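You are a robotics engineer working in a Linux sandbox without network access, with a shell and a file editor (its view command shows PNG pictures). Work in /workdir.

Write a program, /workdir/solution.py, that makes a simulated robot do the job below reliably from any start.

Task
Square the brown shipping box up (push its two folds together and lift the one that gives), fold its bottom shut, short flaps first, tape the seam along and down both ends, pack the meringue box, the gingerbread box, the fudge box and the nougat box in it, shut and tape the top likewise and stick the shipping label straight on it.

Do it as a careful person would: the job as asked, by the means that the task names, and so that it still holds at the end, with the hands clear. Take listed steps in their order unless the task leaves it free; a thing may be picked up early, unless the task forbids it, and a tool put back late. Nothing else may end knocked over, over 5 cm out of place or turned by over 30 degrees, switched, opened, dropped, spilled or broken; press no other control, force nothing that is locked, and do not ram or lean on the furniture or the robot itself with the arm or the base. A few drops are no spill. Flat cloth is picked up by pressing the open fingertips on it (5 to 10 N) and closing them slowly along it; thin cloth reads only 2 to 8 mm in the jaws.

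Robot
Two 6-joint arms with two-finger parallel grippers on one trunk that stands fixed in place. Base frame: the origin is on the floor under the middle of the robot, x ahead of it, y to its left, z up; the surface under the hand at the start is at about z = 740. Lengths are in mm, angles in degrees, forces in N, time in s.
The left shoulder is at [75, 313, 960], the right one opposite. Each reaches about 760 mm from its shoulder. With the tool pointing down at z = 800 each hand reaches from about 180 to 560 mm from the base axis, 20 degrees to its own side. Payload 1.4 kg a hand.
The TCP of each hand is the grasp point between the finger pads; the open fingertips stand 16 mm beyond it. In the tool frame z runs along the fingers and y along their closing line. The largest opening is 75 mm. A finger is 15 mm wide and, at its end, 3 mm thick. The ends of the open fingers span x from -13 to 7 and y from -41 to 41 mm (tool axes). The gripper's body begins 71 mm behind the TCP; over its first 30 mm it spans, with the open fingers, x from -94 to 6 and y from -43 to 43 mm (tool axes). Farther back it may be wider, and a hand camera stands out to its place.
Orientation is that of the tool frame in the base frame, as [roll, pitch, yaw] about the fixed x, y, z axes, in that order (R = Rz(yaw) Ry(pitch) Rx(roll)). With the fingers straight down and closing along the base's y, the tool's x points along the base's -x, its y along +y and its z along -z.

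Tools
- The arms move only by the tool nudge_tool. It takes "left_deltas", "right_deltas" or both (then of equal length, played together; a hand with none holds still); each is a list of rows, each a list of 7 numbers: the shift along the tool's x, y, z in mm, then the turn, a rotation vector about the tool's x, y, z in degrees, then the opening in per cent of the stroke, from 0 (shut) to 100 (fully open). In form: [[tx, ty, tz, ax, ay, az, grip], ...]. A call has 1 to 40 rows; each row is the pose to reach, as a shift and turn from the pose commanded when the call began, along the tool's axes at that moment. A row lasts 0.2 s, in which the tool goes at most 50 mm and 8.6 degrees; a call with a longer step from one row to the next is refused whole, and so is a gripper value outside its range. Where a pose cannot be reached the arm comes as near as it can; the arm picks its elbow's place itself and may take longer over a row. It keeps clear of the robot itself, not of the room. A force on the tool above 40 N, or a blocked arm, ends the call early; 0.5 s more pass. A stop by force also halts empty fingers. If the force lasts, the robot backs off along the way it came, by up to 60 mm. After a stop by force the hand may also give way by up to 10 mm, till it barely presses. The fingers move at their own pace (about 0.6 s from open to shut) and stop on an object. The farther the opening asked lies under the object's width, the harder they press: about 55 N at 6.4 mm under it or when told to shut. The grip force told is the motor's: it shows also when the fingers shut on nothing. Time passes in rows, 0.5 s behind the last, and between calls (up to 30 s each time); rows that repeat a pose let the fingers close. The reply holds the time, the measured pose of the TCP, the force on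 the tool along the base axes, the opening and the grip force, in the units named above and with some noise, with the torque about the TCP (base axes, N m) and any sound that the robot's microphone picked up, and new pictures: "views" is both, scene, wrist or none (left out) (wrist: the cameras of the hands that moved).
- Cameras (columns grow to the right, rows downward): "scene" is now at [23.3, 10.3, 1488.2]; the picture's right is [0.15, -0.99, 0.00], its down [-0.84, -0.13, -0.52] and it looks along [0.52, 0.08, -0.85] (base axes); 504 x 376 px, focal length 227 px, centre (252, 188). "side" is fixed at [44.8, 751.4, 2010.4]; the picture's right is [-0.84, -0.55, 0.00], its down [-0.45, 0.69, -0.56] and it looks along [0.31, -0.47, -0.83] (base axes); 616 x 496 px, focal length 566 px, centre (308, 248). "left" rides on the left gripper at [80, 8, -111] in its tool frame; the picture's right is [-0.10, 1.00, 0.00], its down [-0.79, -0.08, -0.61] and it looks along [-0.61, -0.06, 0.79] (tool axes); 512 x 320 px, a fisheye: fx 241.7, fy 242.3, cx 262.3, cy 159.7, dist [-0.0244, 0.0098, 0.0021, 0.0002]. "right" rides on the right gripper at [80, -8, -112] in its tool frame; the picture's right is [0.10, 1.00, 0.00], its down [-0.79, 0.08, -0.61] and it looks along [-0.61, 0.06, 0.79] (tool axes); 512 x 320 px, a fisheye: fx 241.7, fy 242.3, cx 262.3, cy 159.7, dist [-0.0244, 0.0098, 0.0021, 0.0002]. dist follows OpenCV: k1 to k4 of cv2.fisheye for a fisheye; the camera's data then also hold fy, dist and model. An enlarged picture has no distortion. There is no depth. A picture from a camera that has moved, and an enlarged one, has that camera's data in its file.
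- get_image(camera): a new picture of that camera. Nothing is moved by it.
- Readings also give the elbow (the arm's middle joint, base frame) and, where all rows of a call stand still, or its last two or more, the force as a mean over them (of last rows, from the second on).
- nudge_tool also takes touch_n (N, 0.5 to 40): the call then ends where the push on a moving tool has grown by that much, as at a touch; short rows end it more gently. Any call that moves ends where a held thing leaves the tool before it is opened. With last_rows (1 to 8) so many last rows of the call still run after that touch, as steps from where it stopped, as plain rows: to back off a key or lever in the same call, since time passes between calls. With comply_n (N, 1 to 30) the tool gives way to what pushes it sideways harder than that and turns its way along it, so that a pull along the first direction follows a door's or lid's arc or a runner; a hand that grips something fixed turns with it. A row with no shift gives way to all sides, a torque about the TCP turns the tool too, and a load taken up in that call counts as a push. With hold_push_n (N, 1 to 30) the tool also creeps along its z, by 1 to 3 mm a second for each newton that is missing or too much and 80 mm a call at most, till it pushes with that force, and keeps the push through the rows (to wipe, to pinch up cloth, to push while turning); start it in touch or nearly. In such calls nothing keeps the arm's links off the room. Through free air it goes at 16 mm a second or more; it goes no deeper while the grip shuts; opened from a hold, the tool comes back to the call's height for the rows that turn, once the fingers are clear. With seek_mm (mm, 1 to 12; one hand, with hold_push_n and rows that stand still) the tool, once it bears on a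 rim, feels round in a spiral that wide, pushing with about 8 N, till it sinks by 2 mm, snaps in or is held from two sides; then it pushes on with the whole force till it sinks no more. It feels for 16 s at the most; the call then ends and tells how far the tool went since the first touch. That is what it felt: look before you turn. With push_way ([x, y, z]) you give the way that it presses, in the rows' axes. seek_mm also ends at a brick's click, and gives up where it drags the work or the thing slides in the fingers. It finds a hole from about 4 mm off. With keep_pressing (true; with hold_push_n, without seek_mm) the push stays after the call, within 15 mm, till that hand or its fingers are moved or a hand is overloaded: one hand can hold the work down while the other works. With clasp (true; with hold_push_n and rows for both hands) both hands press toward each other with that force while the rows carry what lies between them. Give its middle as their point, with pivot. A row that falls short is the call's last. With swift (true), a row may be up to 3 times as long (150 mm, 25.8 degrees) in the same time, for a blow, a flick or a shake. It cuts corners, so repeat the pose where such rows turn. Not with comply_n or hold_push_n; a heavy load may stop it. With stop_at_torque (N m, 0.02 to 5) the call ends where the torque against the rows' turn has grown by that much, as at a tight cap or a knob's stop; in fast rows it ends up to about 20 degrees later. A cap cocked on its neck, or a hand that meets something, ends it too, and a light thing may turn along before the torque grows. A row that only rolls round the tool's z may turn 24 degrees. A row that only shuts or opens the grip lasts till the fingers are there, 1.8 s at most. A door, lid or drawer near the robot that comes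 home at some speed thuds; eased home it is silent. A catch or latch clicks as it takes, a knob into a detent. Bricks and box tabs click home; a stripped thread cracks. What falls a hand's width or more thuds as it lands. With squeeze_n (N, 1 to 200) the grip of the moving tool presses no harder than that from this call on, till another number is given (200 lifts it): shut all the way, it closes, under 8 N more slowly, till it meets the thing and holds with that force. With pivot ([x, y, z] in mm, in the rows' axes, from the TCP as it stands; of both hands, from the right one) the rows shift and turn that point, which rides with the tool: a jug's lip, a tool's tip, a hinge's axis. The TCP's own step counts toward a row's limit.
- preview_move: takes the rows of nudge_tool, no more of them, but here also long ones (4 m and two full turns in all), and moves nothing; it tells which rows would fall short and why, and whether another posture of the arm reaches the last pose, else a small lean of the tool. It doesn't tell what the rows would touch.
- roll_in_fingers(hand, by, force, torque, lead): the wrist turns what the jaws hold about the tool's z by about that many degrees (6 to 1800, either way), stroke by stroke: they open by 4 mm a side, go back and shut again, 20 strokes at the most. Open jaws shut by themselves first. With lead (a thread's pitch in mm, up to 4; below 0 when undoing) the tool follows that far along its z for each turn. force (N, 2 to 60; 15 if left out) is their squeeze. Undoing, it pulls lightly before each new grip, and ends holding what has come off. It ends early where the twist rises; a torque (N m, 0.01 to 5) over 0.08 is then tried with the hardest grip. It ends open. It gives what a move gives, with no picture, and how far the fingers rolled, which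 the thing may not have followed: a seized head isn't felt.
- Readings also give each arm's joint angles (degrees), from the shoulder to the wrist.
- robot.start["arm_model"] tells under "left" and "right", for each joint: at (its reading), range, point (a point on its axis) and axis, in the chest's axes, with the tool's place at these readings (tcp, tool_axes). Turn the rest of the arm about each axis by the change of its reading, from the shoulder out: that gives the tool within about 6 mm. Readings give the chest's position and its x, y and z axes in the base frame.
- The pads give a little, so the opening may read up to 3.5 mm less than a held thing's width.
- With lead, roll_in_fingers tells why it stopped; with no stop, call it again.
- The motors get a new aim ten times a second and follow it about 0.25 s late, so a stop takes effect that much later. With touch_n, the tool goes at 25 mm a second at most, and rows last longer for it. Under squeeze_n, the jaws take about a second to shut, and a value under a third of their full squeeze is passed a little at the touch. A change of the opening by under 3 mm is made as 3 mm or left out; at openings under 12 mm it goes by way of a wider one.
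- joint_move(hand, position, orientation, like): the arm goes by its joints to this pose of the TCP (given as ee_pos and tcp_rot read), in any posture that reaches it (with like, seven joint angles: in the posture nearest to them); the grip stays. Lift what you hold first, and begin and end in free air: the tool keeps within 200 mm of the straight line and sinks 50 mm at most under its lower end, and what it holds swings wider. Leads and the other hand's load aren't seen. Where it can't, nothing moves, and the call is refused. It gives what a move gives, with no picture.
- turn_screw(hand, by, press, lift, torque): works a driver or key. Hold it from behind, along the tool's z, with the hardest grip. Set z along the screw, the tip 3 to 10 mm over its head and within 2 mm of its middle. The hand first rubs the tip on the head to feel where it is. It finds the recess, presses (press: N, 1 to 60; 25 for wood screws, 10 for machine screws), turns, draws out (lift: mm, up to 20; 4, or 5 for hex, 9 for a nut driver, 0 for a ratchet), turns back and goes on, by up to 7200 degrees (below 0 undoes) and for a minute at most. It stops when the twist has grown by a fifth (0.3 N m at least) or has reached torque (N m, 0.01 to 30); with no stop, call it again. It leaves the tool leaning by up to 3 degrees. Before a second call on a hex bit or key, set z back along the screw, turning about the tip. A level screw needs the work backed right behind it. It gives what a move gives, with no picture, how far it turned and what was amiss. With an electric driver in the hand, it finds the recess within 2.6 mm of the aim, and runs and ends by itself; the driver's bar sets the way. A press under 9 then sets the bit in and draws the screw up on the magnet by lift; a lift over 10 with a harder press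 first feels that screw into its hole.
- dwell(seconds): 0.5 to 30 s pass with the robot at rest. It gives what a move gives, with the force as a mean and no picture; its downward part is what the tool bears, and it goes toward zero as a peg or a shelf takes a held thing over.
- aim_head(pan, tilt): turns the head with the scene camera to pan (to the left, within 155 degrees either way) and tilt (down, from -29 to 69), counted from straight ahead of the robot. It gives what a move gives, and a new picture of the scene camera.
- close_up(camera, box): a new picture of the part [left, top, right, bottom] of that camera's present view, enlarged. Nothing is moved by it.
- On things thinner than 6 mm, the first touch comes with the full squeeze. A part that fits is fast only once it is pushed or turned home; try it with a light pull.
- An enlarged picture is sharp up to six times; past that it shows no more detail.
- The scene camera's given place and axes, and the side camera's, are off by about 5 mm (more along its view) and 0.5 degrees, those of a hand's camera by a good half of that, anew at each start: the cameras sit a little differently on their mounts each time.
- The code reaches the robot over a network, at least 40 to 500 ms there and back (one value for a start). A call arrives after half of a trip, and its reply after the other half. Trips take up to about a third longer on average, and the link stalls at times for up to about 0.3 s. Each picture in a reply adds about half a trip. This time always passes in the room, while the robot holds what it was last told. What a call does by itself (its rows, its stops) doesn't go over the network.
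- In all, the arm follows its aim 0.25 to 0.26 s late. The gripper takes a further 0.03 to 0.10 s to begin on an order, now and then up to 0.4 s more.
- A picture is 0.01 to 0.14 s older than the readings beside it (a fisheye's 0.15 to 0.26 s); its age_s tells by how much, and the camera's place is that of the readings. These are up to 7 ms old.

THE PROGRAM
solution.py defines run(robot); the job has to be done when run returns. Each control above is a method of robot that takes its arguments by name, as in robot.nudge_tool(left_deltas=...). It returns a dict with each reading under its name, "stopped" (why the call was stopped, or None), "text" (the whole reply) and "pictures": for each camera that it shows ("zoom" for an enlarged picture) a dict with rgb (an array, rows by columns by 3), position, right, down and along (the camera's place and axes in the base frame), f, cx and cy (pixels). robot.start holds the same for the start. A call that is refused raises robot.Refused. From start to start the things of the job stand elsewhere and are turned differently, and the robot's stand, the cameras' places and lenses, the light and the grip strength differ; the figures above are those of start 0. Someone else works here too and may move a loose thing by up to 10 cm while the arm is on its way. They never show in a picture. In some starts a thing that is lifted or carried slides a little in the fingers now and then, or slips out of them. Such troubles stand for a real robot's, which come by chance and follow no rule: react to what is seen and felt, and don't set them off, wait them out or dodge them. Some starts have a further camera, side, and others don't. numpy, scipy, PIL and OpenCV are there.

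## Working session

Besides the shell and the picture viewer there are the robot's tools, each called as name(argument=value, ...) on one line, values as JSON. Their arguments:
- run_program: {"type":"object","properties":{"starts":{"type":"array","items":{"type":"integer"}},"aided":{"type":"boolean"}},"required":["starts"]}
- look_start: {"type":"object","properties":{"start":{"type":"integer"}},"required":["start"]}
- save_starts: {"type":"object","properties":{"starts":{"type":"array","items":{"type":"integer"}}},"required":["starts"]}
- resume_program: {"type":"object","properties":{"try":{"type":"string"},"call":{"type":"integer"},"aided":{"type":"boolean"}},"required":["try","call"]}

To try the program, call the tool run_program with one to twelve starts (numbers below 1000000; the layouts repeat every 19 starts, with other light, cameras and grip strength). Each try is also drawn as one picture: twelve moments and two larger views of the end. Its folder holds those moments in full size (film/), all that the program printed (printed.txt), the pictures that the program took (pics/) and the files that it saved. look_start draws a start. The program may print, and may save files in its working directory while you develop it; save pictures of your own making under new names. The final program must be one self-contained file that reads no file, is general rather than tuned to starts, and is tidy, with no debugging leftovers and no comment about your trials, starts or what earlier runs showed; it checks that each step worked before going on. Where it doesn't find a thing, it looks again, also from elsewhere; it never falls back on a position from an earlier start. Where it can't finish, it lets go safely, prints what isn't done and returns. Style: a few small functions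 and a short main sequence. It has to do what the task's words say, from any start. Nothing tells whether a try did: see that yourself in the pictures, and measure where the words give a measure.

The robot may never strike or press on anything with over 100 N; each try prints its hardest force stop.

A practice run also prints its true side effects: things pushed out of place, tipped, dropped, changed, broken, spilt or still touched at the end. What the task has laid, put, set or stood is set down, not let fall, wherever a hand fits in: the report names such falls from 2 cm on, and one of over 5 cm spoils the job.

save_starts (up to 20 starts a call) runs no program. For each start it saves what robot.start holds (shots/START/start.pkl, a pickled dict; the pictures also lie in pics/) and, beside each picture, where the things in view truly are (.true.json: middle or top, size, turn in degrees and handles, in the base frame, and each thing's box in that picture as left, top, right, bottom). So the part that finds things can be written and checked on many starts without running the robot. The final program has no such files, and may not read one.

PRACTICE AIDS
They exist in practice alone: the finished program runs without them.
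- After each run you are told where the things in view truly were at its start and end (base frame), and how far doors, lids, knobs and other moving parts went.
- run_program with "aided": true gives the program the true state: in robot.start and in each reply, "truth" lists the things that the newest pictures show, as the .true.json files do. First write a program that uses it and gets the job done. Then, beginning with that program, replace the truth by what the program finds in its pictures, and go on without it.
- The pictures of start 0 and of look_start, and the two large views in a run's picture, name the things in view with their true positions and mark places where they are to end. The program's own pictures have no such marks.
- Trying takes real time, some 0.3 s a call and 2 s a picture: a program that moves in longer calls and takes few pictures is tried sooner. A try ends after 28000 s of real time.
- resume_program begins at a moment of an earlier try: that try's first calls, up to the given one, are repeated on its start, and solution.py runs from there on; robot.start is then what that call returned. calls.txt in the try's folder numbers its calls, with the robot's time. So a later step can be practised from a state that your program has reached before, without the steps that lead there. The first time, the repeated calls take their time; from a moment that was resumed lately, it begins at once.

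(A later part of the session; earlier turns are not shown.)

```bash
cd /workdir; sed -n 236,292p src/c_robot.py; cat src/f_clasp.py src/m_main.py
```

```text
        self.sounds += "".join(line for line in reply["text"].splitlines() if "heard" in line)
        for side, arm in self.arms.items():
            arm.read = np.array(reply[side + "_joint angles"])[JOINTS]
        return reply

    def pose(self, side):
        return self.arms[side].pose(self.arms[side].read)

    def goal(self, side):
        return self.arms[side].pose(self.arms[side].goal)

    def opening(self, side):
        return self.last[side + "_opening"]

    def anchor(self, side):
        """Tell the arm to stay where it is, so that its command is known; close to the robot's body that has to wait."""
        arm = self.arms[side]
        arm.lead, arm.bias, arm.push, arm.borne, arm.adrift = np.zeros(6), np.zeros(6), FREE, 0, False
        arm.told = arm.goal = arm.read
        T = arm.chain(arm.told)[0]
        angles = Rotation.from_matrix(T[:3, :3]).as_euler("xyz", degrees=True)
        try:
            self.note(self.robot.joint_move(hand=side, position=T[:3, 3].tolist(), orientation=angles.tolist()))
        except self.robot.Refused:
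            log("anchor refused")
            arm.adrift = True

    def take_up(self):
        """Tell the arms in two goes to bear what they now hold: a sudden change would pass for a blocked arm."""
        arms = {side: arm for side, arm in self.arms.items() if abs(arm.weight - arm.borne) > 0.1}
        for share in (0.5, 1) if arms else ():
            for arm in arms.values():
                arm.borne += share * (arm.weight - arm.borne)
            self.play({side: [arm.command(arm.goal)] for side, arm in arms.items()})

    def play(self, commands, **options):
        """Send equally long lists of joint commands as rows, split where a step is too long."""
        rows = {side: [] for side in commands}
        for step in zip(*commands.values()):
            ends = {side: ((rows[side] or [self.arms[side].told])[-1], q) for side, q in zip(commands, step)}
            size = max(np.max(np.array(apart(*map(self.arms[side].pose, pair))) / (46, 7.8))
                       for side, pair in ends.items())
            for side, (a, b) in ends.items():
                rows[side] += list(np.linspace(a, b, int(size) + 2)[1:])
        for first in range(0, len(rows[side]), 40):
            deltas = {}
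            for side in rows:
                arm, part = self.arms[side], rows[side][first:first + 40]
                base = inv(arm.chain(arm.told)[0])
                deltas[side + "_deltas"] = [[*D[:3, 3].tolist(), *rotvec(D).tolist(), arm.grip]
                                            for D in (base @ arm.chain(q)[0] for q in part)]
                arm.told = part[-1]
            reply = self.note(self.robot.nudge_tool(**deltas, **options))
            if reply["stopped"] or "short" in reply["text"]:
                log("STOP", reply["stopped"], [line for line in reply["text"].splitlines() if "short" in line], [(self.arms[h].goal, self.arms[h].told - self.arms[h].read, reply[h + "_force"]) for h in rows])
                for side in rows:
                    self.arms[side].margin += 4 * (self.arms[side].leeway(self.arms[side].read) < 30)

# ---------------------------------------------------------------- turning the box over

def clasping(seat, right, along, height, gap=0):
    """The hands with their tips on the long walls, so far along the seam from the middle and so high over the table.

    The pads only grip with the fingers nearly square to the wall; right is the right hand's heading and pitch.
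    """
    T, slants = shift(z=TABLE + height - seat[2, 3]) @ seat @ turn(Z, -90) @ shift(along), {"left": (22, 63), "right": right}
    return {side: T @ turn(X, -90 * way) @ hand((0, 0, SHORT + CARD + 1 + gap), *slants[side], lean=7 * way)
            for side, way in WAYS.items()}


def carry(rig, seat, *hold):
    """Take the box along between the tips, which are kept in line."""
    rig.reach(clasping(seat, *hold), {side: -7.5 * way * seat[:3, 0] for side, way in WAYS.items()}, most=4, within=5)
    dev(rig, "carry %d" % hold[2])


def clasp(rig, *hold):
    rig.move(clasping(*hold, 14), 100)
    rig.move(clasping(*hold, 7), 60)
    rig.settle(*HANDS)
    carry(rig, *hold)


def unclasp(rig, seat, right, along, height):
    rig.move(clasping(seat, right, along, height - 5), 30)
    dev(rig, "down!")
    rig.ease(clasping(seat, right, along, height - 2))
    rig.move(clasping(seat, right, along, height, 14), 80)


def upend(rig, seat, right):
    """Clasp the box low and off its middle, and lift it, so that it swings round; land it over its lowest edge."""
    clasp(rig, seat, right, -22, 96)
    for along, height in ((-25, 118), (-32, 142), (-42, 179), (-58, 179), (-43, 164), (17, 139), (17, 110)):
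        carry(rig, seat, right, along, height)
    unclasp(rig, seat, right, 17, 86)
    rig.move(clasping(seat, right, 17, 160, 35), 100)


def turning_place(rig):
    """Where the box is best turned over, and how the right hand holds it there."""
    def trouble(place):
        holds = [clasping(*place, *hold) for hold in ((-22, 94, 0), (-22, 94, 14), (-58, 179, 0), (17, 82, 0), (17, 86, 14))]
        return sum(rig.trouble(side, [hold[side] for hold in holds], rig.around(BOX), 0) for side in HANDS)

    ways = ((400, 80, (30, 112)), (390, 90, (-22, 63)), (375, 90, (-22, 63)))
    return easiest([(shift(x, y, TABLE + BRIM) @ turn(Z, yaw), right)
                    for y in (-5, 15, -35, 35) for x, yaw, right in ways], trouble)


def turn_over(rig):
    """Carry the box to where the hands have room, and turn it end over end onto its taped bottom."""
    def bottom_up():
        return tape_gaps(rig, find_box(rig, OPEN, SHUT)[0]) < 12

    if bottom_up():
        seat, (spot, right) = rig.places[BOX], turning_place(rig)
        log("turning", spot[:2, 3], right)
        rig.grip(dict.fromkeys(HANDS, 0))
        rig.travel(clasping(seat, right, 0, 215, 35))
        confirm(rig, BOX)
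        clasp(rig, seat, right, 0, 162)
        for part in (0, 0.5, 1):
            carry(rig, between(seat, spot, part), right, 0, 168)
        unclasp(rig, spot, right, 0, 162)
        rig.remember(BOX, spot, rig.shapes[BOX], [box_room()])
        spot = confirm(rig, BOX)
        upend(rig, spot, right)
        rig.park()
        check(not bottom_up(), "the box doesn't swing round")
    find_box(rig, SHUT, OPEN)

# ---------------------------------------------------------------- the job

def look_round(rig):
    """Park the arms, learn the head's height over the table from the flat box, and find the things."""
    for side in HANDS:
        rig.anchor(side)
    rig.swing(dict.fromkeys(HANDS, PARKED))
    rig.camera = rig.note(rig.robot.aim_head(pan=0, tilt=55))["pictures"]["scene"]
    bench, _ = find_lying(rig, (3,))
    shape = lying(2)
    seen, _ = locate(Edges(rig.look(bench[:3, 3], 165)), shape.lines, bench, (12, 12, 18, 1, 1, 1), shape.solids, rig.blocks())
    rig.camera_error = shift(z=TABLE - seen[2, 3]) @ rig.camera_error
    log("camera z", TABLE - seen[2, 3])
    pictures = survey(rig)
    for name in SHAPES:
        if not pick_out(rig, name, pictures):
            find(rig, name)


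def closing(end, lower):
    return [(f"fold the {end}'s short flaps", fold_short, lower), (f"fold the {end}'s long flaps", fold_long, lower),
            (f"tape the {end}", tape, lower), ("put the tape gun back", put_gun)]


STEPS = [("find the things", look_round), *((f"calibrate the {side} arm", calibrate, side) for side in HANDS),
         ("square the box up", square_up), ("stand it bottom up", stand_up), *closing("bottom", OPEN),
         ("turn the box over", turn_over), *((f"pack the {name}", pack, name) for name in SWEETS),
         *closing("top", SHUT), ("take the label", take_label), ("stick the label on", stick_label)]


TRIES = 4


def attempt(rig, step, *arguments):
    """Try a step up to four times, with the hands drawn back in between; returns what went wrong last, if it failed."""
    for _ in range(TRIES):
        try:
            step(rig, *arguments)
            return None
        except (Miss, rig.robot.Refused) as miss:
            log("MISS", step.__name__, miss)
            trouble = str(miss)
        if step is not Rig.withdraw:
            attempt(rig, Rig.withdraw)
    return trouble


def run(robot):
    rig = Rig(robot)
    for i, (name, step, *arguments) in enumerate(STEPS):
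        trouble = attempt(rig, step, *arguments)
        if trouble:
            if GUN in (arm.thing for arm in rig.arms.values()):
                attempt(rig, put_gun)
            print(f"Stopped, because {trouble}. Not done:", "; ".join(name for name, *_ in STEPS[i:]))
            return
```

```bash
cd /workdir; cat src/b_vision.py src/d_a_things.py src/d_b_box.py
```

```text
# ---------------------------------------------------------------- pictures

def project(picture, points):
    d = (points - picture["position"]) @ np.array([picture[k] for k in ("right", "down", "along")]).T
    return picture["f"] * d[..., :2] / d[..., 2:] + (picture["cx"], picture["cy"])


def moved(T, picture):
    """The picture with its camera's place and axes carried along by T."""
    axes = {k: T[:3, :3] @ picture[k] for k in ("right", "down", "along")}
    return {**picture, **axes, "position": at(T, picture["position"])}


def tints(picture, grid):
    """The logarithms of red/green, blue/green and brightness at a grid of points; NaN outside the picture."""
    light = np.log(picture["rgb"] + np.float32(8))
    tint = np.dstack([light[..., 0] - light[..., 1], light[..., 2] - light[..., 1], light.mean(2)])
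    return cv2.remap(tint, project(picture, grid).astype(np.float32), None, cv2.INTER_LINEAR, borderValue=[np.nan] * 3)


def scale(picture, point):
    """Pixels to the millimetre at a point."""
    return picture["f"] / ((point - picture["position"]) @ picture["along"])


def hidden(picture, points, blocks):
    """Which points lie behind one of the blocks."""
    covered = np.zeros(len(points), bool)
    for T, half in blocks:
        start = at(inv(T), points)
        way = unit(at(inv(T), picture["position"]) - start) + 1e-9
        ends = np.array([(-half - start) / way, (half - start) / way])
        covered |= ends.max(0).min(1) > np.maximum(ends.min(0).max(1), 0) + 0.3
    return covered


def block_edges(blocks, shortest=10):
    lines = []
    for T, half in blocks:
        for i in np.flatnonzero(2 * half > shortest):
            for signs in ((1, 1), (1, -1), (-1, 1), (-1, -1)):
                lines.append(at(T, [np.insert(signs, i, end) * half for end in (-1, 1)]))
    return lines


def outline(corners):
    return list(zip(corners, np.roll(corners, 1, 0)))


def dotted(lines, spacing=9):
    """Points along lines, and the lines' directions there."""
    points, ways = [], []
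    for a, b in lines:
        n = max(1, int(np.linalg.norm(b - a) / spacing))
        points += [a + (b - a) * (i + 0.5) / n for i in range(n)]
        ways += [unit(b - a)] * n
    return np.array(points), np.array(ways)


class Edges:
    """How strongly a picture shows an edge, for each pixel and each of 12 directions."""

    def __init__(self, picture):
        self.picture, self.widened = picture, {}
        light = np.log(cv2.GaussianBlur(picture["rgb"].astype(np.float32), (0, 0), 0.8) + 12)
        warmth = 2.5 * cv2.GaussianBlur(light[..., 0] - light[..., 2], (0, 0), 0.8)
        down, right = np.gradient(np.dstack([light.mean(2), warmth]), axis=(0, 1))
        self.maps = []
        for angle in np.arange(12) * 15:
            across, along = down * cos(angle) - right * sin(angle), down * sin(angle) + right * cos(angle)
            step = np.maximum(np.abs(across) - np.abs(along), 0).max(2) ** 2
            self.maps.append((step / (step + 0.04 ** 2)).astype(np.float32))

    def read(self, points, ways, slack):
        """Edge strength at points with these directions, if each may be off by slack pixels."""
        if slack not in self.widened:
            square = np.ones((2 * slack + 1,) * 2)
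            self.widened[slack] = np.pad([cv2.GaussianBlur(cv2.dilate(m, square), (0, 0), 0.5 + slack / 2)
                                          for m in self.maps], ((0, 0), (1, 1), (1, 1)))
        maps, pixels = self.widened[slack], project(self.picture, points)
        d = project(self.picture, points + ways) - pixels
        direction = np.rint(np.arctan2(d[..., 1], d[..., 0]) * 12 / np.pi).astype(int) % 12
        u, v = (np.clip(pixels[..., i] + 1.5, 0, maps.shape[2 - i] - 1).astype(int) for i in (0, 1))
        return maps[direction, v, u]


def shown(edges, lines, blocks, slack=2):
    """How well these lines show (0 to 1), as far as the blocks don't hide them."""
    points, ways = dotted(lines, 4)
    seen = ~hidden(edges.picture, points, blocks)
    return edges.read(points, ways, int(slack * scale(edges.picture, points[0])))[seen].sum() / (seen.sum() + 5)


def locate(edges, lines, guess, spread, blocks=(), others=()):
    """The pose near guess at which a model's lines lie best on a picture's edges, and how well (0 to 1).

    spread bounds the shifts along and turns about the model's axes; blocks are the model's own solids
    and others those of the room that may hide it.
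    """
    points, ways = dotted(lines)
    seen = ~hidden(edges.picture, at(guess, points), placed(guess, blocks) + list(others))
    if seen.sum() < 10:
        return guess, 0.0
    points, ways = points[seen], ways[seen]
    lever = np.r_[1, 1, 1, np.full(3, np.radians(np.linalg.norm(points, axis=1).mean()))]
    random, best, reach = np.random.default_rng(0), np.zeros((1, 6)), np.array(spread, float)
    first = int(np.clip(8 * np.prod(1 + reach * lever / 5), 1500, 16000))
    for step, count in ((5, first), (3, min(first, 3000)), (1.5, 1500), (0.7, 800), (0.3, 600)):
        tries = best[random.integers(len(best), size=count)] + random.uniform(-1, 1, (count, 6)) * reach
        R = guess[:3, :3] @ Rotation.from_rotvec(tries[:, 3:], degrees=True).as_matrix()
        some = slice(None, None, 1 + len(points) * count // 2000000)
        fit = edges.read(points[some] @ R.transpose(0, 2, 1) + at(guess, tries[:, None, :3]),
                         ways[some] @ R.transpose(0, 2, 1), int(step * scale(edges.picture, guess[:3, 3]))).mean(1)
        best, reach = tries[np.argsort(-fit)[:count // 100]], np.minimum(reach, 1.5 * step / lever)
    found = best.mean(0)
    return guess @ frame(found[:3]) @ turn(found[3:], 1), fit.max()


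# ---------------------------------------------------------------- finding things

# A shape has edges, blocks that fill it, patches of colour, and the height of its frame when it lies about.
Shape = namedtuple("Shape", "lines solids patches level")
# Tints as they differ from the table's.
RED, GREEN, YELLOW, BLUE = (0.55, 0.05, -0.55), (-0.26, -0.1, -0.6), (0.17, -0.42, -0.35), (-0.26, 0.32, -0.55)
WHITE, DARK = (-0.13, 0.18, 0.35), (-0.14, 0.19, -0.95)

GRID = np.stack(np.meshgrid(np.arange(130, 850, 2.0), np.arange(-800, 800, 2.0), TABLE), -1)[:, :, 0]

BOX, GUN, LABEL = "shipping box", "tape gun", "shipping label"
SWEETS = {"meringue box": ((100, 50, 42), RED), "gingerbread box": ((105, 48, 34), GREEN),
          "fudge box": ((75, 45, 30), YELLOW), "nougat box": ((80, 40, 28), BLUE)}
# The gun's frame lies in the middle of its handle: x toward the roller, z up as it lies on the table.
ROLL, ROLLER = np.array([121.0, 24, 0]), np.array([229.0, -34, 0])


def oblong(x, y, z=0):
    return outline(np.array([(x, y, z), (-x, y, z), (-x, -y, z), (x, -y, z)], float))


def ring(middle, radius, count=24):
    return outline(np.array([middle + radius * level(360 * i / count) for i in range(count)]))


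def sweet_shape(size, colour):
    """A coloured box with a white label; its frame lies under its middle."""
    x, y, z = np.multiply(size, (0.5, 0.5, 1))
    solid = [block(np.eye(4), (-x, -y, 0), (x, y, z))]
    return Shape(block_edges(solid), solid, [(colour, oblong(x - 2, y - 2, z)), (WHITE, oblong(x - 12, y - 11, z))], 0)


def gun_shape():
    handle = [block(np.eye(4), (-64, -11, -16), (64, 11, 16))]
    drums = [block(frame(middle) @ turn(Z, angle), (-0.9 * radius, -0.37 * radius, -24), (0.9 * radius, 0.37 * radius, 24))
             for middle, radius in ((ROLL, 54), (ROLLER, 12)) for angle in (0, 45, 90, 135)]
    plate, top = [block(np.eye(4), (150, -36, -29), (225, 0, 20))], ROLL + 24 * Z
    lines = block_edges(handle) + ring(top, 54) + ring(top, 38) + ring(ROLL - 24 * Z, 54) + ring(ROLLER + 25 * Z, 12, 8)
    patches = [(RED, oblong(55, 4, 16)), (RED, ring(top, 28)), (YELLOW, ring(top, 46))]
    return Shape(lines, handle + drums + plate, patches, 29)


def label_shape():
    """The label on its feeder; its frame has x toward its top, away from the end that overhangs."""
    rim = [(np.array([-20, y, 0]), np.array([70, y, 0])) for y in (-48, 48)] + [(np.array([66, -40, 0]), np.array([66, 40, 0]))]
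    return Shape(oblong(57, 38), [block(np.eye(4), (-34, -59, -75), (86, 59, -0.5))],
                 [(WHITE, oblong(51, 33)), (DARK, rim)], 75)


SHAPES = {LABEL: label_shape(), GUN: gun_shape(), **{name: sweet_shape(*sweet) for name, sweet in SWEETS.items()}}


def table_tint(picture):
    return np.nanmedian(tints(picture, GRID[100:-100:5, 60:260:5]), (0, 1))


def spot(picture, shape):
    """The three level poses at which a shape's patches best match a picture's colours, with how well (0 to 1)."""
    usual, layers = table_tint(picture), []
    for colour, lines in shape.patches:
        points = dotted(lines, 4)[0]
        off = (tints(picture, GRID + (shape.level + points[0, 2]) * Z) - usual - colour) / (0.15, 0.15, 0.45)
        layers.append((np.pad(np.nan_to_num(np.exp(-(off ** 2).sum(2) / 2)), 110).astype(np.float32), points))
    rows, columns = GRID.shape[:2]
    scores = np.ones((48, rows, columns), np.float32)
    for i, score in enumerate(scores):
        for likeness, points in layers:
            cells = np.rint(at(turn(Z, 7.5 * i), points[::2]) / 2).astype(int) + 110
            score *= sum(likeness[v:v + rows, u:u + columns] for u, v, _ in cells) / len(cells)
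    found = []
    for _ in range(3):
        i, v, u = np.unravel_index(scores.argmax(), scores.shape)
        found.append((frame(GRID[v, u] + shape.level * Z) @ turn(Z, 7.5 * i), scores[i, v, u] ** (1 / len(layers))))
        scores[:, max(v - 20, 0):v + 20, max(u - 20, 0):u + 20] = 0
    return found


def middle(T, shape):
    """The middle of a shape and a radius that takes it in."""
    ends = at(T, np.reshape(shape.lines, (-1, 3)))
    low, high = ends.min(0), ends.max(0)
    return (low + high) / 2, np.linalg.norm(high - low) / 2


def survey(rig):
    return [rig.look((450, y, TABLE), 290) for y in (380, -400, 0)]


def pick_out(rig, name, pictures):
    """Note where these pictures show a thing best; False if none shows it."""
    shape, things, sightings = SHAPES[name], rig.around(name), [(0.27, None)]
    for picture in pictures:
        edges, others = Edges(picture), things + rig.blocks() * int(picture["position"][0] < 100)
        for guess, match in spot(picture, shape):
            if match > max(score for score, _ in sightings) and not hidden(picture, at(guess, [20 * Z]), things)[0]:
                T, fit = locate(edges, shape.lines, guess, (8, 8, 0, 0, 0, 8), shape.solids, others)
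                sightings.append((match * fit * (fit > 0.6), T))
    score, T = max(sightings, key=lambda sighting: sighting[0])
    if T is not None:
        log("found", name, T[:3, 3], round(heading(T[:3, 0]), 1), round(score, 2))
        rig.remember(name, T, shape)
    return T is not None


def find(rig, name):
    """Look for a thing round its last place and then all over the table, from the head and from the parked hands."""
    point, radius = middle(rig.places.get(name, shift(400, 0, TABLE)), SHAPES[name])
    check(any(pick_out(rig, name, [rig.look(point, radius + 100, side)]) for side in (None, HANDS[int(point[1] < 0)]))
          or pick_out(rig, name, survey(rig))
          or pick_out(rig, name, [rig.look((450, 440 * way, TABLE), 290, side) for side, way in WAYS.items()]),
          f"the {name} is nowhere to be seen")
    return rig.places[name]


def confirm(rig, name, side=None):
    """With the hands on their way, check from the head or from a hand that a thing is still there; returns how it shows."""
    place, shape = rig.places[name], rig.shapes[name]
    point, radius = middle(place, shape)
    rig.rest()
    edges, others = Edges(rig.look(point, radius + 30, side)), [] if side else rig.blocks()
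    (N, near), (T, far) = (locate(edges, shape.lines, place, (mm, mm, 0, 0, 0, mm / 2), shape.solids, others) for mm in (5, 40))
    log("confirm", name, (inv(place) @ N)[:2, 3], round(near, 2), (inv(place) @ T)[:2, 3], round(far, 2))
    check(near > max(0.22 if name == BOX else 0.42, 0.8 * far), f"the {name} isn't where it was")
    return N

# ---------------------------------------------------------------- the box

# The box's frame: x along the seam, y across it, z out of the end that is worked on.
LONG, SHORT, DEEP, FLAP, CARD = 110.0, 80.0, 50.5, 80.5, 4.0
LID = DEEP + CARD / 2                                 # how far a shut end lies from the middle


def walls(skew=90):
    """The frames of front, right, back and left wall (y inward), with their half widths."""
    lean = SHORT * np.array([cos(skew), sin(skew), 0])
    return [(frame(-lean), LONG), (shift(LONG) @ turn(Z, skew), SHORT),
            (frame(lean) @ turn(Z, 180), LONG), (shift(-LONG) @ turn(Z, 180 + skew), SHORT)]


def flap_frame(wall, fold, end=1, skew=90):
    """The frame at a flap's crease: z toward its free edge, y out of its inner face."""
    W, _ = walls(skew)[wall]
    return W @ turn(Y, 90 - 90 * end) @ shift(0, -CARD / 2, DEEP - CARD * (wall % 2)) @ turn(X, -fold)


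def flap_block(wall, fold, end=1, skew=90):
    half = walls()[wall][1] - CARD
    return block(flap_frame(wall, fold, end, skew), (-half, -CARD / 2, 0), (half, CARD / 2, FLAP))


def box_blocks(near=(0,) * 4, far=(0,) * 4, skew=90):
    """The box's panels, with the flaps of its two ends folded by these angles."""
    panels = [block(W, (-half, -CARD, -DEEP + CARD * (i % 2)), (half, 0, DEEP - CARD * (i % 2)))
              for i, (W, half) in enumerate(walls(skew))]
    return panels + [flap_block(i, folds[i], end, skew) for end, folds in ((1, near), (-1, far)) for i in range(4)]


# A bench frame lies on the table under the lying box: x away from the robot, y toward the left fold.
# A seat is a level frame at the standing box's middle: y along the seam, x away from the robot.
FOLD, SLOT, BRIM = LONG + SHORT, LONG - SHORT, DEEP + FLAP
STANDING = aim((0, 0, 0), Z, -Y)
FOLDING, TAPING = (405, 15), (442, 67)                # distance and turn of the box for each kind of work
# How the four flaps of an end may stand.
OPEN, TUCKED, HALF, CREASED, SHUT = (0,) * 4, (0, 81, 0, 81), (0, 86, 48, 86), (44, 88, 52, 88), (90,) * 4
LOPSIDED = (0, 81, 0, 0), (0, 0, 0, 81)


def box_shape(T, level, upper=OPEN, lower=OPEN, skew=90):
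    """The box as a shape; its patches are the panels that have the colour of card, which its floor hasn't."""
    solids = placed(T, box_blocks(upper, lower, skew))
    return Shape(block_edges(solids), solids, solids[:8] if lower == SHUT else solids, level)


def lying(skew):
    return box_shape(aim((0, SHORT * (1 - cos(skew)), CARD + SHORT * sin(skew)), -X, -Y), 0, skew=skew)


def standing(upper, lower, skew=90):
    return box_shape(STANDING, LID if lower == SHUT else BRIM, upper, lower, skew)


def silhouette(picture, blocks):
    """Where blocks show in a picture, at a quarter of its size."""
    mask = np.zeros(np.array(picture["rgb"].shape[:2]) // 4, np.float32)
    for T, half in blocks:
        corners = np.clip(project(picture, at(T, CORNERS * half)), -5000, 5000) - 1.5
        cv2.fillConvexPoly(mask, cv2.convexHull(corners.astype(np.int32)), 1, shift=2)
    return mask


def floor(picture):
    """A block that covers what shows in front of the table's edge."""
    like = (np.abs(tints(picture, GRID[100:-100:5, :110]) - table_tint(picture)) < (0.06, 0.06, 0.25)).all(2).mean(0)
    return block(np.eye(4), (100, -900, TABLE - 1), (GRID[0, np.argmax(like > 0.3), 0] + 6, 900, TABLE))


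def card_map(rig, picture):
    """At a quarter of a picture's size: 1 where it shows card, -1 where it doesn't, 0 where that can't be told."""
    seen = 1 - silhouette(picture, rig.blocks() + [floor(rig.camera)])
    light = np.log(cv2.resize(picture["rgb"], seen.shape[::-1], interpolation=cv2.INTER_AREA) + np.float32(1))
    table = table_tint(rig.camera)
    warmth, shade = light[..., 0] - light[..., 2] - table[0] + table[1], np.maximum(table[2] - light.mean(2) - 0.35, 0)
    return np.float32(np.clip((warmth + 0.22 * shade - 0.08) / 0.025, -1, 1) * (warmth < 0.3) * seen)


def cover_card(picture, card, shape, T):
    """Slide a shape over the table to where it covers most card and least else; returns that amount and its pose."""
    for reach in (45, 10):
        mask, middle = silhouette(picture, placed(T, shape.patches)), T[:3, 3]
        _, cover, _, step = cv2.minMaxLoc(cv2.matchTemplate(np.pad(card, reach), mask, cv2.TM_CCORR))
        pixels = (project(picture, middle + np.array([X, Y])) - project(picture, middle)).T
        T = shift(*np.linalg.solve(pixels, 4 * (np.array(step) - reach))) @ T
    return cover, T


def search(rig, shapes):
    """Look for the box near its last place, then all over the table.

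    Returns the key of the shape that it has, its pose and the edges of the picture that shows it.
    """
    place = rig.places.get(BOX, shift(400, 0, TABLE))
    for radius, turns in ((215, 2), (420, 6), (215, 1)):
        picture = rig.look((*place[:2, 3], TABLE + 70), radius)
        edges, card, found = Edges(picture), card_map(rig, picture), []
        for key, shape in shapes.items():
            guesses = (shift(z=TABLE + shape.level - place[2, 3]) @ place @ turn(Z, 8 * i) for i in range(-turns, turns + 1))
            T = max((cover_card(picture, card, shape, T) for T in guesses), key=lambda cover: cover[0])[1]
            T, fit = locate(edges, shape.lines, T, (12, 12, 0, 0, 0, 10), shape.solids, rig.blocks())
            covered = card * silhouette(picture, placed(T, shape.patches))
            found.append((covered.sum(), covered.sum() / (np.abs(covered).sum() + 1), fit, key, T))
        most = max(1, *(cover for cover, *_ in found))
        _, pure, fit, key, T = max(found, key=lambda f: f[0] / most + f[2])
        log("search", key, T[:3, 3], round(heading(T[:3, 0]), 1), round(fit, 2), round(pure, 2), " ".join("%s:%.2f" % (f[3], f[0] / most + f[2]) for f in sorted(found, key=lambda f: -f[0] / most - f[2])[:3]))
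        if radius < 300 and fit > 0.28 and pure > 0.3 and np.linalg.norm((T - place)[:2, 3]) < 70:
            return key, T, edges
        place = T
    raise Miss("the box can't be made out")


def find_lying(rig, skews):
    """The bench frame of the lying box, and which of these angles its walls make."""
    skew, bench, _ = search(rig, {skew: lying(skew) for skew in skews})
    return rig.remember(BOX, bench, lying(skew)), skew


def flap_angle(rig, edges, seat, wall, upper, lower):
    """How far one of the upper flaps is folded."""
    def seen(angle):
        solids = placed(seat @ STANDING, box_blocks(upper[:wall] + (angle,) + upper[wall + 1:], lower))
        lines, blocks = block_edges(solids[4 + wall:5 + wall]), solids + rig.blocks()
        return shown(edges, lines[4:], blocks) * (0.3 + shown(edges, lines[0:3:2], blocks))

    return max((angle for angle in range(-12, 94, 3) if abs(angle - upper[wall]) < 46), key=seen)


def find_box(rig, lower, *uppers):
    """The seat of the standing box whose upper flaps stand about as in one of these ways, and their true angles."""
    upper, guess, edges = search(rig, {upper: standing(upper, lower) for upper in uppers})
    loose = {SHUT: (), HALF: (0, 2), CREASED: (0, 2)}.get(upper, range(4))
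    upper = tuple(flap_angle(rig, edges, guess, wall, upper, lower) if wall in loose else upper[wall] for wall in range(4))
    shapes = [standing(upper, lower, skew) for skew in (90, 86, 94, 98)]
    seat, fit, shape = max(((*locate(edges, shape.lines, guess, (6, 6, 0, 0, 0, 5), shape.solids, rig.blocks()), shape)
                            for shape in shapes), key=lambda found: found[1])
    log("flaps", upper, seat[:3, 3], round(heading(seat[:3, 0]), 1), round(fit, 2))
    return rig.remember(BOX, seat, shape, [box_room(upper)]), upper


def box_room(upper=OPEN):
    top = DEEP + CARD + FLAP * cos(min(upper))
    return block(np.eye(4), (-SHORT - CARD, -LONG - CARD, -BRIM), (SHORT + CARD, LONG + CARD, top))


def station(rig, x, yaw, height):
    """The seat at this distance, turn and height that leaves the box room to turn among the other things."""
    def crowded(y):
        return max(25 - clearance(np.array([(422, y, TABLE + 20, 150)]), rig.around(BOX)), 0)

    return shift(x, easiest((-5, 5, -15, 15, -25, 25, -35, 35, -45), crowded), TABLE + height) @ turn(Z, yaw)
```

```bash
cd /workdir; cat src/e_square.py src/g_flaps.py
```

```text
# ---------------------------------------------------------------- squaring up

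SKEWS = (3, 90, 20, 50, 84, 96, 72, 61, 40, 30, 11)
LEDGE = 60.0     # where along the near edge the lower long flap is pinned


def pin(bench, out, z, roll, lean):
    """The left hand's shut tips, nearly upright, with their flush side so far from the upper short flap's near edge."""
    return bench @ hand((CARD - BRIM - 5.5 - out, LEDGE, z), 0, 76 - 0.3 * (155 - roll), roll, -lean)


def fork(bench, skew, along, pitch, lean):
    """The right hand with the right fold between its open fingers."""
    fold = np.array([along, -SLOT - 2 * SHORT * cos(skew), 2 * SHORT * sin(skew) + 2 * CARD])
    behind = np.interp(skew, (3, 90, 120, 150), (2, 3, 11, 24))
    return bench @ hand(fold - (0, behind, 14), pitch=pitch, lean=lean) @ shift(y=7.5 / sin(lean))


def pin_trouble(rig, bench, way):
    return rig.trouble("left", [pin(bench, 14, 5, *way), pin(bench, -20, 12, *way)], rig.around(BOX), 0)


def fork_trouble(rig, bench, stages, way=(-15, 80, 20)):
    forks = [fork(bench @ shift(y=y), skew, *way) for y, skew in stages]
    return rig.trouble("right", forks, rig.around(BOX), 15 / sin(way[2]))


def forking(rig, bench, stages, alongs):
    """Where along the fold and how steeply the right hand best forks it; the fingers are set for that."""
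    ways = [(along, pitch, lean) for lean in (24, 16) for pitch in (85, 78, 70, 92, 62, 54) for along in alongs]
    way = easiest(ways, lambda way: fork_trouble(rig, bench, stages, way))
    rig.grip({"left": 0, "right": 15 / sin(way[2])})
    return way


def slide_flat(rig, bench, spot):
    """Press on the flat box with both hands, and slide it to a spot."""
    def pressers(T, z=0, way=None):
        along, pitch = way or pressing
        return {side: T @ hand((along, 90 * sign, 12.5 + z), 0, pitch, lean=-12 * sign) for side, sign in WAYS.items()}

    pressing = easiest([(along, pitch) for along in (0, 35, -35, 70, 105) for pitch in (75, 84, 66)], lambda way: max(
        rig.trouble(side, [T], rig.around(BOX), 0) for P in (bench, spot) for z in (0, 80) for side, T in pressers(P, z, way).items()))
    rig.grip(dict.fromkeys(HANDS, 0))
    rig.travel(pressers(bench, 80))
    rig.move(pressers(bench, 15))
    confirm(rig, BOX)
    heights = rig.touch(pressers(bench))
    starts, ends = ({side: shift(z=heights[side]) @ T for side, T in pressers(P).items()} for P in (bench, spot))
    rig.move(starts, 30, dict.fromkeys(HANDS, -7 * Z))
    for side in HANDS:
        rig.arms[side].trim = 2.8 * unit((ends[side] - starts[side])[:3, 3])
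    rig.reach(ends, dict.fromkeys(HANDS, -7 * Z), within=5)
    dev(rig, "slid!")
    rig.ease({side: [rig.pose(side), shift(z=80) @ rig.pose(side)] for side in HANDS})
    rig.remember(BOX, spot, lying(3))
    rig.park()


def make_room(rig, bench):
    """Get the flat box to where both hands can get at it, unless it lies so; returns its bench frame."""
    def gap(spot, *but):
        return clearance(carried(spot, rim), [(T, half + 200 * Z) for T, half in rig.around(BOX, *but)])

    def crowding(spot, *but):
        gaps = [min(gap(between(bench, spot, t), *but), 12) for t in (0, 0.3, 0.6, 1)]
        return gaps[0] - min(gaps)

    def trouble(spot):
        forks = min(fork_trouble(rig, spot, [(-14, 2), (-142, 138)], (along, 78, 24)) for along in (-30, 25))
        stop = min(rig.trouble("left", [spot @ hand((along, FOLD + 24, 0), 0, 78)], rig.around(BOX), 0) for along in (-15, -38))
        pins = min(pin_trouble(rig, spot, (roll, 0)) for roll in (155, 145))
        log("terms", *map(round, (pins, forks, stop, crowding(spot, *SWEETS), crowding(spot)))) if spot is shown_spot else None
        too_far = max(carried(spot, rim)[:, 0].max() - max(carried(bench, rim)[:, 0].max(), 590), 0)
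        return 1.5 * pins + forks + stop + too_far + 1.5 * crowding(spot, *SWEETS) + 0.3 * crowding(spot)

    shown_spot = None
    rim = np.pad(dotted(oblong(BRIM, FOLD), 20)[0], ((0, 0), (0, 1)))
    spots = [shift(x, bench[1, 3] + y, TABLE) @ turn(Z, yaw) for x in range(425, 490, 15)
             for y in range(-60, 61, 12) for yaw in (-16, -8, 0, 8)]
    spot = easiest(sorted(spots, key=lambda spot: np.dot(apart(spot, shift(455, bench[1, 3] / 2, TABLE)), (1, 3))), trouble)
    shown_spot = spot
    for bearable in (5, 10, 16):
        log("room", spot[:2, 3], heading(spot[:3, 0]), round(trouble(bench)), round(trouble(spot)))
        if trouble(bench) < trouble(spot) + bearable and abs(heading(bench[:3, 0])) < 22:
            break
        slide_flat(rig, bench, spot)
        bench, _ = find_lying(rig, (3,))
        for name in SWEETS:
            if gap(bench, *set(SHAPES) - {name}) < 5:
                find(rig, name)
    return bench


def pin_ledge(rig, bench, way, top):
    """From the top of the flat box, bring the left tips round onto the lower flap where it juts out."""
    def note(tag):
        log(tag, at(inv(bench), rig.pose("left")[:3, 3]) - (CARD - BRIM - 5.5, LEDGE, top))

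    rig.ease({"left": [pin(bench, -18, top + 9, *way), pin(bench, 12, top + 9, *way), pin(bench, 12, top - 7, *way)]}, 40)
    rig.settle("left")
    note("outside")
    for out in (3, -8):
        rig.move({"left": pin(bench, out, top - 7, *way)}, 25)
        rig.settle("left")
        note("at")
    rig.touch({"left": pin(bench, -12, top - 8, *way)})
    note("landed")
    rig.bear({"left": rig.pose("left")}, {"left": 2 * bench[:3, 0] - 19 * Z})
    note("bearing")


def prise(rig, bench):
    """Take the folds off their dead centre: hold the lower layer down, push the right fold in and lift it."""
    pinning = easiest([(roll, lean) for roll in (155, 150, 145, 140) for lean in (0, 8)], lambda way: pin_trouble(rig, bench, way))
    way, inward = forking(rig, bench, [(-10, 2), (0, 42)], (-30, 0, 25)), bench[:3, :3] @ (-1.5, 6, 0)
    landing = {"left": pin(bench, -20, 12.5, *pinning), "right": fork(bench @ shift(y=-10), 2, *way)}
    rig.travel({side: shift(z=100) @ T for side, T in landing.items()})
    rig.move({side: shift(z=22) @ T for side, T in landing.items()})
    confirm(rig, BOX)
    rig.settle(*HANDS)
    heights = rig.touch(landing)
    pin_ledge(rig, bench, pinning, 12.5 + heights["left"])
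    level = shift(z=heights["right"]) @ bench
    dev(rig, "apart", "right")
    for down in (-0.5, 3):
        level = rig.bear({"right": fork(level, 2, *way)}, {"right": inward - down * Z})["right"] @ level
        dev(rig, "wedged", "right")
        check((inv(bench) @ level)[1, 3] < 17, "the box slides from under the left hand")
    for skew, speed in ((7, 15), (15, 30), (25, 50), (34, 50), (42, 50)):
        rig.move({"right": fork(level, skew, *way)}, speed, {"right": inward})
        dev(rig, "up%d" % skew, "right")
    rig.rest(6)
    dev(rig, "held!")
    rig.move({"right": [fork(level, skew, *way) for skew in (32, 19)]}, 60, {"right": inward / 4})
    off = fork(level @ shift(y=-8), 16, *way)
    rig.ease({"left": [rig.goal("left"), shift(z=100) @ rig.goal("left") @ shift(z=-20)], "right": [off, shift(z=100) @ off]}, 80)
    rig.park()


def erect(rig, bench, first):
    """Push the folds together, lift the right one and take it past square, since the card springs back."""
    def slide(skew):
        return np.interp(skew, (max(first, 55), 100), (0, 2 * SHORT * (cos(first) - cos(85))))

    def stop(skew, way=None):
        along, pitch = way or stopping
        tip = (along, FOLD + 2 - slide(skew), np.interp(skew, (55, 70), (0, 22)))
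        return levels["left"] @ hand(tip, pitch=pitch, lean=-np.interp(skew, (55, 85, 115), (0, 33, 53)))

    def lifter(skew):
        return fork(levels["right"] @ shift(y=-slide(skew)), skew, *way)

    left, levels = bench[:3, 1], dict.fromkeys(HANDS, bench)
    ways = [(along, pitch) for pitch in (85, 78, 70, 92, 62, 54) for along in (-15, 10, -38, 35)]
    stopping = easiest(ways, lambda way: rig.trouble(
        "left", [frame(12 * left) @ stop(first, way), stop(55, way), stop(115, way)], rig.around(BOX), 0))
    way = forking(rig, bench, [(-9, first), (-slide(90), 90), (-slide(138), 138)], (-15, 10, -38, 35))
    beside = {"left": frame(12 * left) @ stop(first), "right": frame(-9 * left) @ lifter(first)}
    rig.travel({side: shift(z=100) @ T for side, T in beside.items()})
    rig.move({side: shift(z=22) @ T for side, T in beside.items()})
    confirm(rig, BOX)
    rig.settle(*HANDS)
    rig.move({"right": shift(z=-3) @ beside["right"]}, 40)
    if first < 55:
        levels["left"] = shift(z=rig.touch({"left": beside["left"]})["left"]) @ bench
        rig.move({"left": stop(first)}, 30)
    slips = rig.bear({"left": stop(first), "right": shift(z=-3) @ lifter(first)},
                     {"left": -4 * left - 5 * Z * (first < 55), "right": 4 * left})
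    levels = {side: frame(left * (slips[side][:3, 3] @ left)) @ levels[side] for side in HANDS}
    dev(rig, "squeeze")
    for skew in (skew for skew in (12, 25, 40, 55, 70, 85, 100, 115) if skew > first + 4):
        ahead, down = np.interp(skew, (100, 115), (4, 3)), np.interp(skew, (12, 70, 100, 115), (0, 2, 4, 6))
        rig.move({"left": stop(skew), "right": lifter(skew)}, 60,
                 {"left": -ahead * left - 5 * Z * (skew <= 55), "right": ahead * left - down * Z})
        dev(rig, "th%d" % skew)
        if skew == 55:
            check(find_lying(rig, (55, 45, 17))[1] > 17, "the folds don't give")
    rig.move({"right": lifter(115)}, push={"right": left - 7 * Z})
    rig.ease({"left": [stop(115) @ shift(z=-10), shift(z=20) @ stop(115) @ shift(z=-60)]}, 100)
    rig.remember(BOX, bench @ shift(y=-slide(115)), lying(115))
    rig.park("left")
    for skew, down in ((125, 5), (140, 3)):
        rig.move({"right": lifter(skew)}, 60, {"right": 0.5 * left - down * Z})
    rig.rest(22)
    dev(rig, "held!")
    rig.ease({"right": [lifter(125), lifter(110), lifter(95), frame(40 * Z - 40 * left) @ lifter(90)]})
    rig.remember(BOX, rig.places[BOX], lying(90))
    rig.park()


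def square_up(rig):
    bench, skew = find_lying(rig, SKEWS)
    if skew < 10:
        prise(rig, make_room(rig, bench))
        bench, skew = find_lying(rig, (17, 3, 7, 12, 23, 30))
        check(skew > 5, "the folds stay flat")
    if skew < 80:
        erect(rig, bench, skew)
        check(find_lying(rig, SKEWS)[1] > 80, "the box doesn't stay square")

# ---------------------------------------------------------------- the flaps

# Pinches of a long flap: its wall, how far left of its middle, and how steep.
FAR, NEAR, UPRIGHT, HOIST = (2, 84, 22), (0, 84, 22), (0, 25, 62), (2, 25, 62)


def pinching(seat, pinch, angle=0, out=0, above=0):
    """The left hand on a long flap that is folded by this angle."""
    wall, along, pitch = pinch
    return seat @ STANDING @ flap_frame(wall, angle) @ hand(((wall - 1) * (along + out), 0, 52 + above), 90 * wall, pitch)


def shut_on_flap(rig):
    rig.grip({"left": 0})
    dev(rig, "pinch %.1f" % rig.opening("left"))
    check(1.2 < rig.opening("left") < 7, "the fingers missed the flap")


def take_flap(rig, seat, pinch, angle):
    rig.grip({"left": 36})
    rig.travel({"left": pinching(seat, pinch, angle, 15, 55)})
    rig.settle("left")
    rig.move({"left": pinching(seat, pinch, angle)}, 50)
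    rig.settle("left")
    shut_on_flap(rig)


def bend(rig, seat, pinch, first):
    """Roll a pinched long flap in as far as the arm allows, and wait for its crease to set; returns that angle."""
    angle = next((a for a in range(78, 54, -4) if rig.arms["left"].strain(pinching(seat, pinch, a)) < 9), 54)
    rig.move({"left": [pinching(seat, pinch, a) for a in np.linspace(first, angle, 6)]}, 60, {"left": -5 * Z})
    rig.reach({"left": pinching(seat, pinch, angle)}, {"left": -8 * Z}, most=3)
    rig.rest(6)
    dev(rig, "bent! %d" % angle)
    return angle


def leave_flap(rig, seat, pinch, angle):
    rig.ease({"left": pinching(seat, pinch, angle)})
    rig.grip({"left": 26})
    clear = shift(z=12 + 0.6 * angle) @ pinching(seat, pinch, angle / 2, 22 + 30 * (pinch == HOIST), 30)
    rig.move({"left": [pinching(seat, pinch, angle, 20, 24), clear]}, 100)


def drag(rig, seat, spot, pinch, angle):
    """Drag the box to a spot by its pinched flap, and let go."""
    rig.ease({"left": [shift(z=8) @ pinching(between(seat, spot, t), pinch, angle) for t in np.linspace(0, 1, 5)]}, 50)
    rig.reach({"left": pinching(spot, pinch, angle)}, most=4)
    dev(rig, "moved!")
    leave_flap(rig, spot, pinch, angle)
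    rig.remember(BOX, spot, rig.shapes[BOX], [box_room()])
    rig.park()


def stand_up(rig):
    """Tip the squared box up by its upper long flap, and stand it on its other end."""
    def tipped(angle):
        upper_wall = shift(0, SHORT - 2 * SHORT * cos(skew), 2 * SHORT * sin(skew) + CARD)
        return bench @ turn(Y, angle, BRIM * X) @ upper_wall @ shift(z=-SHORT) @ turn(Y, -90)

    def forked(angle, above=0):
        return frame(pinching(tipped(angle), HOIST, 0, 0, above)[:3, 3], pinching(tipped(30), HOIST)[:3, :3])

    def hanging(t):
        seat, angle = between(tipped(30), spot, t), 30 + 60 * t
        seat[2, 3] = TABLE + (SHORT + CARD) * cos(angle) + BRIM * sin(angle) + 18
        return seat

    skew, bench, _ = search(rig, {0: standing(OPEN, OPEN), **{skew: lying(skew) for skew in (90, 84, 96)}})
    if skew:
        rig.remember(BOX, bench, lying(skew))
        spot = station(rig, *FOLDING, BRIM)
        rig.grip({"left": 50})
        rig.travel({"left": shift(z=50) @ forked(0, 65)})
        confirm(rig, BOX)
        rig.move({"left": forked(0, 55)}, 100)
        rig.settle("left")
        rig.move({"left": [forked(angle) for angle in (0, 10, 20, 30)]}, 60)
        rig.settle("left")
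        dev(rig, "tipped")
        shut_on_flap(rig)
        rig.move({"left": [pinching(hanging(t), HOIST) for t in np.linspace(0, 1, 7)]}, 70, {"left": 1.5 * Z})
        dev(rig, "hangs!")
        drag(rig, spot, spot, HOIST, 0)
    find_box(rig, OPEN, OPEN)


def bring_box(rig, place, lower, *uppers):
    """Find the box, and drag it to a station unless it is there; returns its seat and its flaps' angles."""
    for _ in range(3):
        seat, upper = find_box(rig, lower, *uppers)
        spot, angle = station(rig, *place, seat[2, 3] - TABLE), upper[0]
        if angle > 75 or (np.abs((spot - seat)[:2, 3]) < (18, 28)).all() and apart(seat, spot)[1] < 7:
            return seat, upper
        pinch = NEAR if angle > 25 else UPRIGHT
        take_flap(rig, seat, pinch, angle)
        drag(rig, seat, spot, pinch, angle)
    raise Miss("the box can't be brought to its place")


def fold_short(rig, lower):
    """Fold both short flaps together, so that their pushes cancel, and hold them far in till the creases set."""
    def hands(angle, gap=0):
        return {side: seat @ hand(at(STANDING @ flap_frame(wall, angle), (0, -CARD - gap, 58)) - 8 * X, 0, pitch, lean=lean)
                for side, wall, pitch, lean in (("left", 3, 67, -26), ("right", 1, 60, 26))}

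    seat, upper = bring_box(rig, FOLDING, lower, OPEN, TUCKED, *LOPSIDED)
    first = max(min(upper[1::2]), 0)
    rig.grip(dict.fromkeys(HANDS, 0))
    rig.travel({side: shift(z=55) @ T for side, T in hands(first, 18).items()})
    confirm(rig, BOX)
    rig.move(hands(first, 18), 100)
    rig.settle(*HANDS)
    rig.move(hands(first), 40)
    angles = [first] + [a for a in (10, 20, 30, 45, 60, 75, 90, 105, 120, 132, 136) if a > first]
    for before, angle in zip(angles, angles[1:]):
        swivels = {side: turn(way * seat[:3, 0], angle - before) for side, way in WAYS.items()}
        rig.move(hands(angle), 40, {side: at(swivels[side], rig.arms[side].firmer(9)) for side in HANDS})
        if angle in (30, 90, 120): dev(rig, "f%d" % angle)
    rig.rest(15)
    dev(rig, "held!")
    rig.ease(hands(96), 40)
    rig.move({side: frame(way * 60 * seat[:3, 1] + 130 * Z) @ rig.goal(side) for side, way in WAYS.items()})
    rig.park()
    check(min(find_box(rig, lower, OPEN, TUCKED, *LOPSIDED)[1][1::2]) > 68, "the short flaps don't stay in")


def crease_far(rig, seat, angle):
    """Crease the far long flap, while the right hand keeps the short flaps from jamming it."""
    holder = seat @ hand((-22, 0, DEEP - 4), 0, 60)
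    rig.travel({"right": shift(z=25) @ holder @ shift(z=-100)})
    confirm(rig, BOX)
    rig.move({"right": shift(z=10) @ holder @ shift(z=-40)})
    rig.settle("right")
    rig.reach({"right": holder})
    take_flap(rig, seat, FAR, angle)
    angle = bend(rig, seat, FAR, angle)
    rig.ease({"right": shift(z=45) @ holder @ shift(z=-60)}, 120)
    rig.move({"left": pinching(seat, FAR, 0.6 * angle)}, 40, {"left": FREE})
    leave_flap(rig, seat, FAR, 0.6 * angle)
    rig.park()


def crease_near(rig, seat, upper):
    """Crease the near long flap, while the right hand keeps the far one flat; then drag the box to where it is taped."""
    def presser(angle, gap=0, way=None):
        along, toward, pitch = way or pressing
        return seat @ hand(at(STANDING @ flap_frame(2, angle), (along, -CARD - gap, 62)), toward, pitch)

    ways = [(along, toward, pitch) for along in (-10, -25) for toward in (0, 12) for pitch in (63, 59)]
    pressing = easiest(ways, lambda way: rig.arms["right"].strain(shift(z=25) @ presser(upper[2], 0, way)))
    take_flap(rig, seat, NEAR, upper[0])
    rig.travel({"right": shift(z=25) @ presser(upper[2])})
    rig.settle("right")
    rig.move({"right": presser(upper[2])}, 40)
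    for angle in np.linspace(upper[2], 90, 6):
        inward = min((90 - angle) / 2, 20)
        rig.reach({"right": presser(angle)}, {"right": -8 * (cos(inward) * Z + sin(inward) * seat[:3, 0])}, most=3, within=6)
        dev(rig, "press %d" % angle)
    rig.reach({"right": presser(90)}, {"right": -11 * Z})
    dev(rig, "flat!")
    if apart(rig.pose("right"), presser(90))[0] > 22:
        log("presser off")
    angle = bend(rig, seat, NEAR, upper[0])
    rig.move({"right": presser(90)}, 40, {"right": -5 * Z})
    rig.ease({"right": [presser(70), presser(52, 5), presser(52, 5) @ shift(z=-80)]})
    dev(rig, "rightoff")
    rig.rest(2)
    drag(rig, seat, station(rig, *TAPING, seat[2, 3] - TABLE), NEAR, 0.6 * angle)


def fold_long(rig, lower):
    seat, upper = bring_box(rig, FOLDING, lower, TUCKED, HALF, CREASED)
    rig.grip({"right": 75})
    if upper[2] < 28:
        crease_far(rig, seat, upper[2])
        seat, upper = bring_box(rig, FOLDING, lower, TUCKED, HALF)
        check(upper[2] > 28, "the far long flap doesn't stay in")
    crease_near(rig, seat, upper)
    check(min(find_box(rig, lower, HALF, CREASED)[1]) > 28, "the near long flap doesn't stay in")
```

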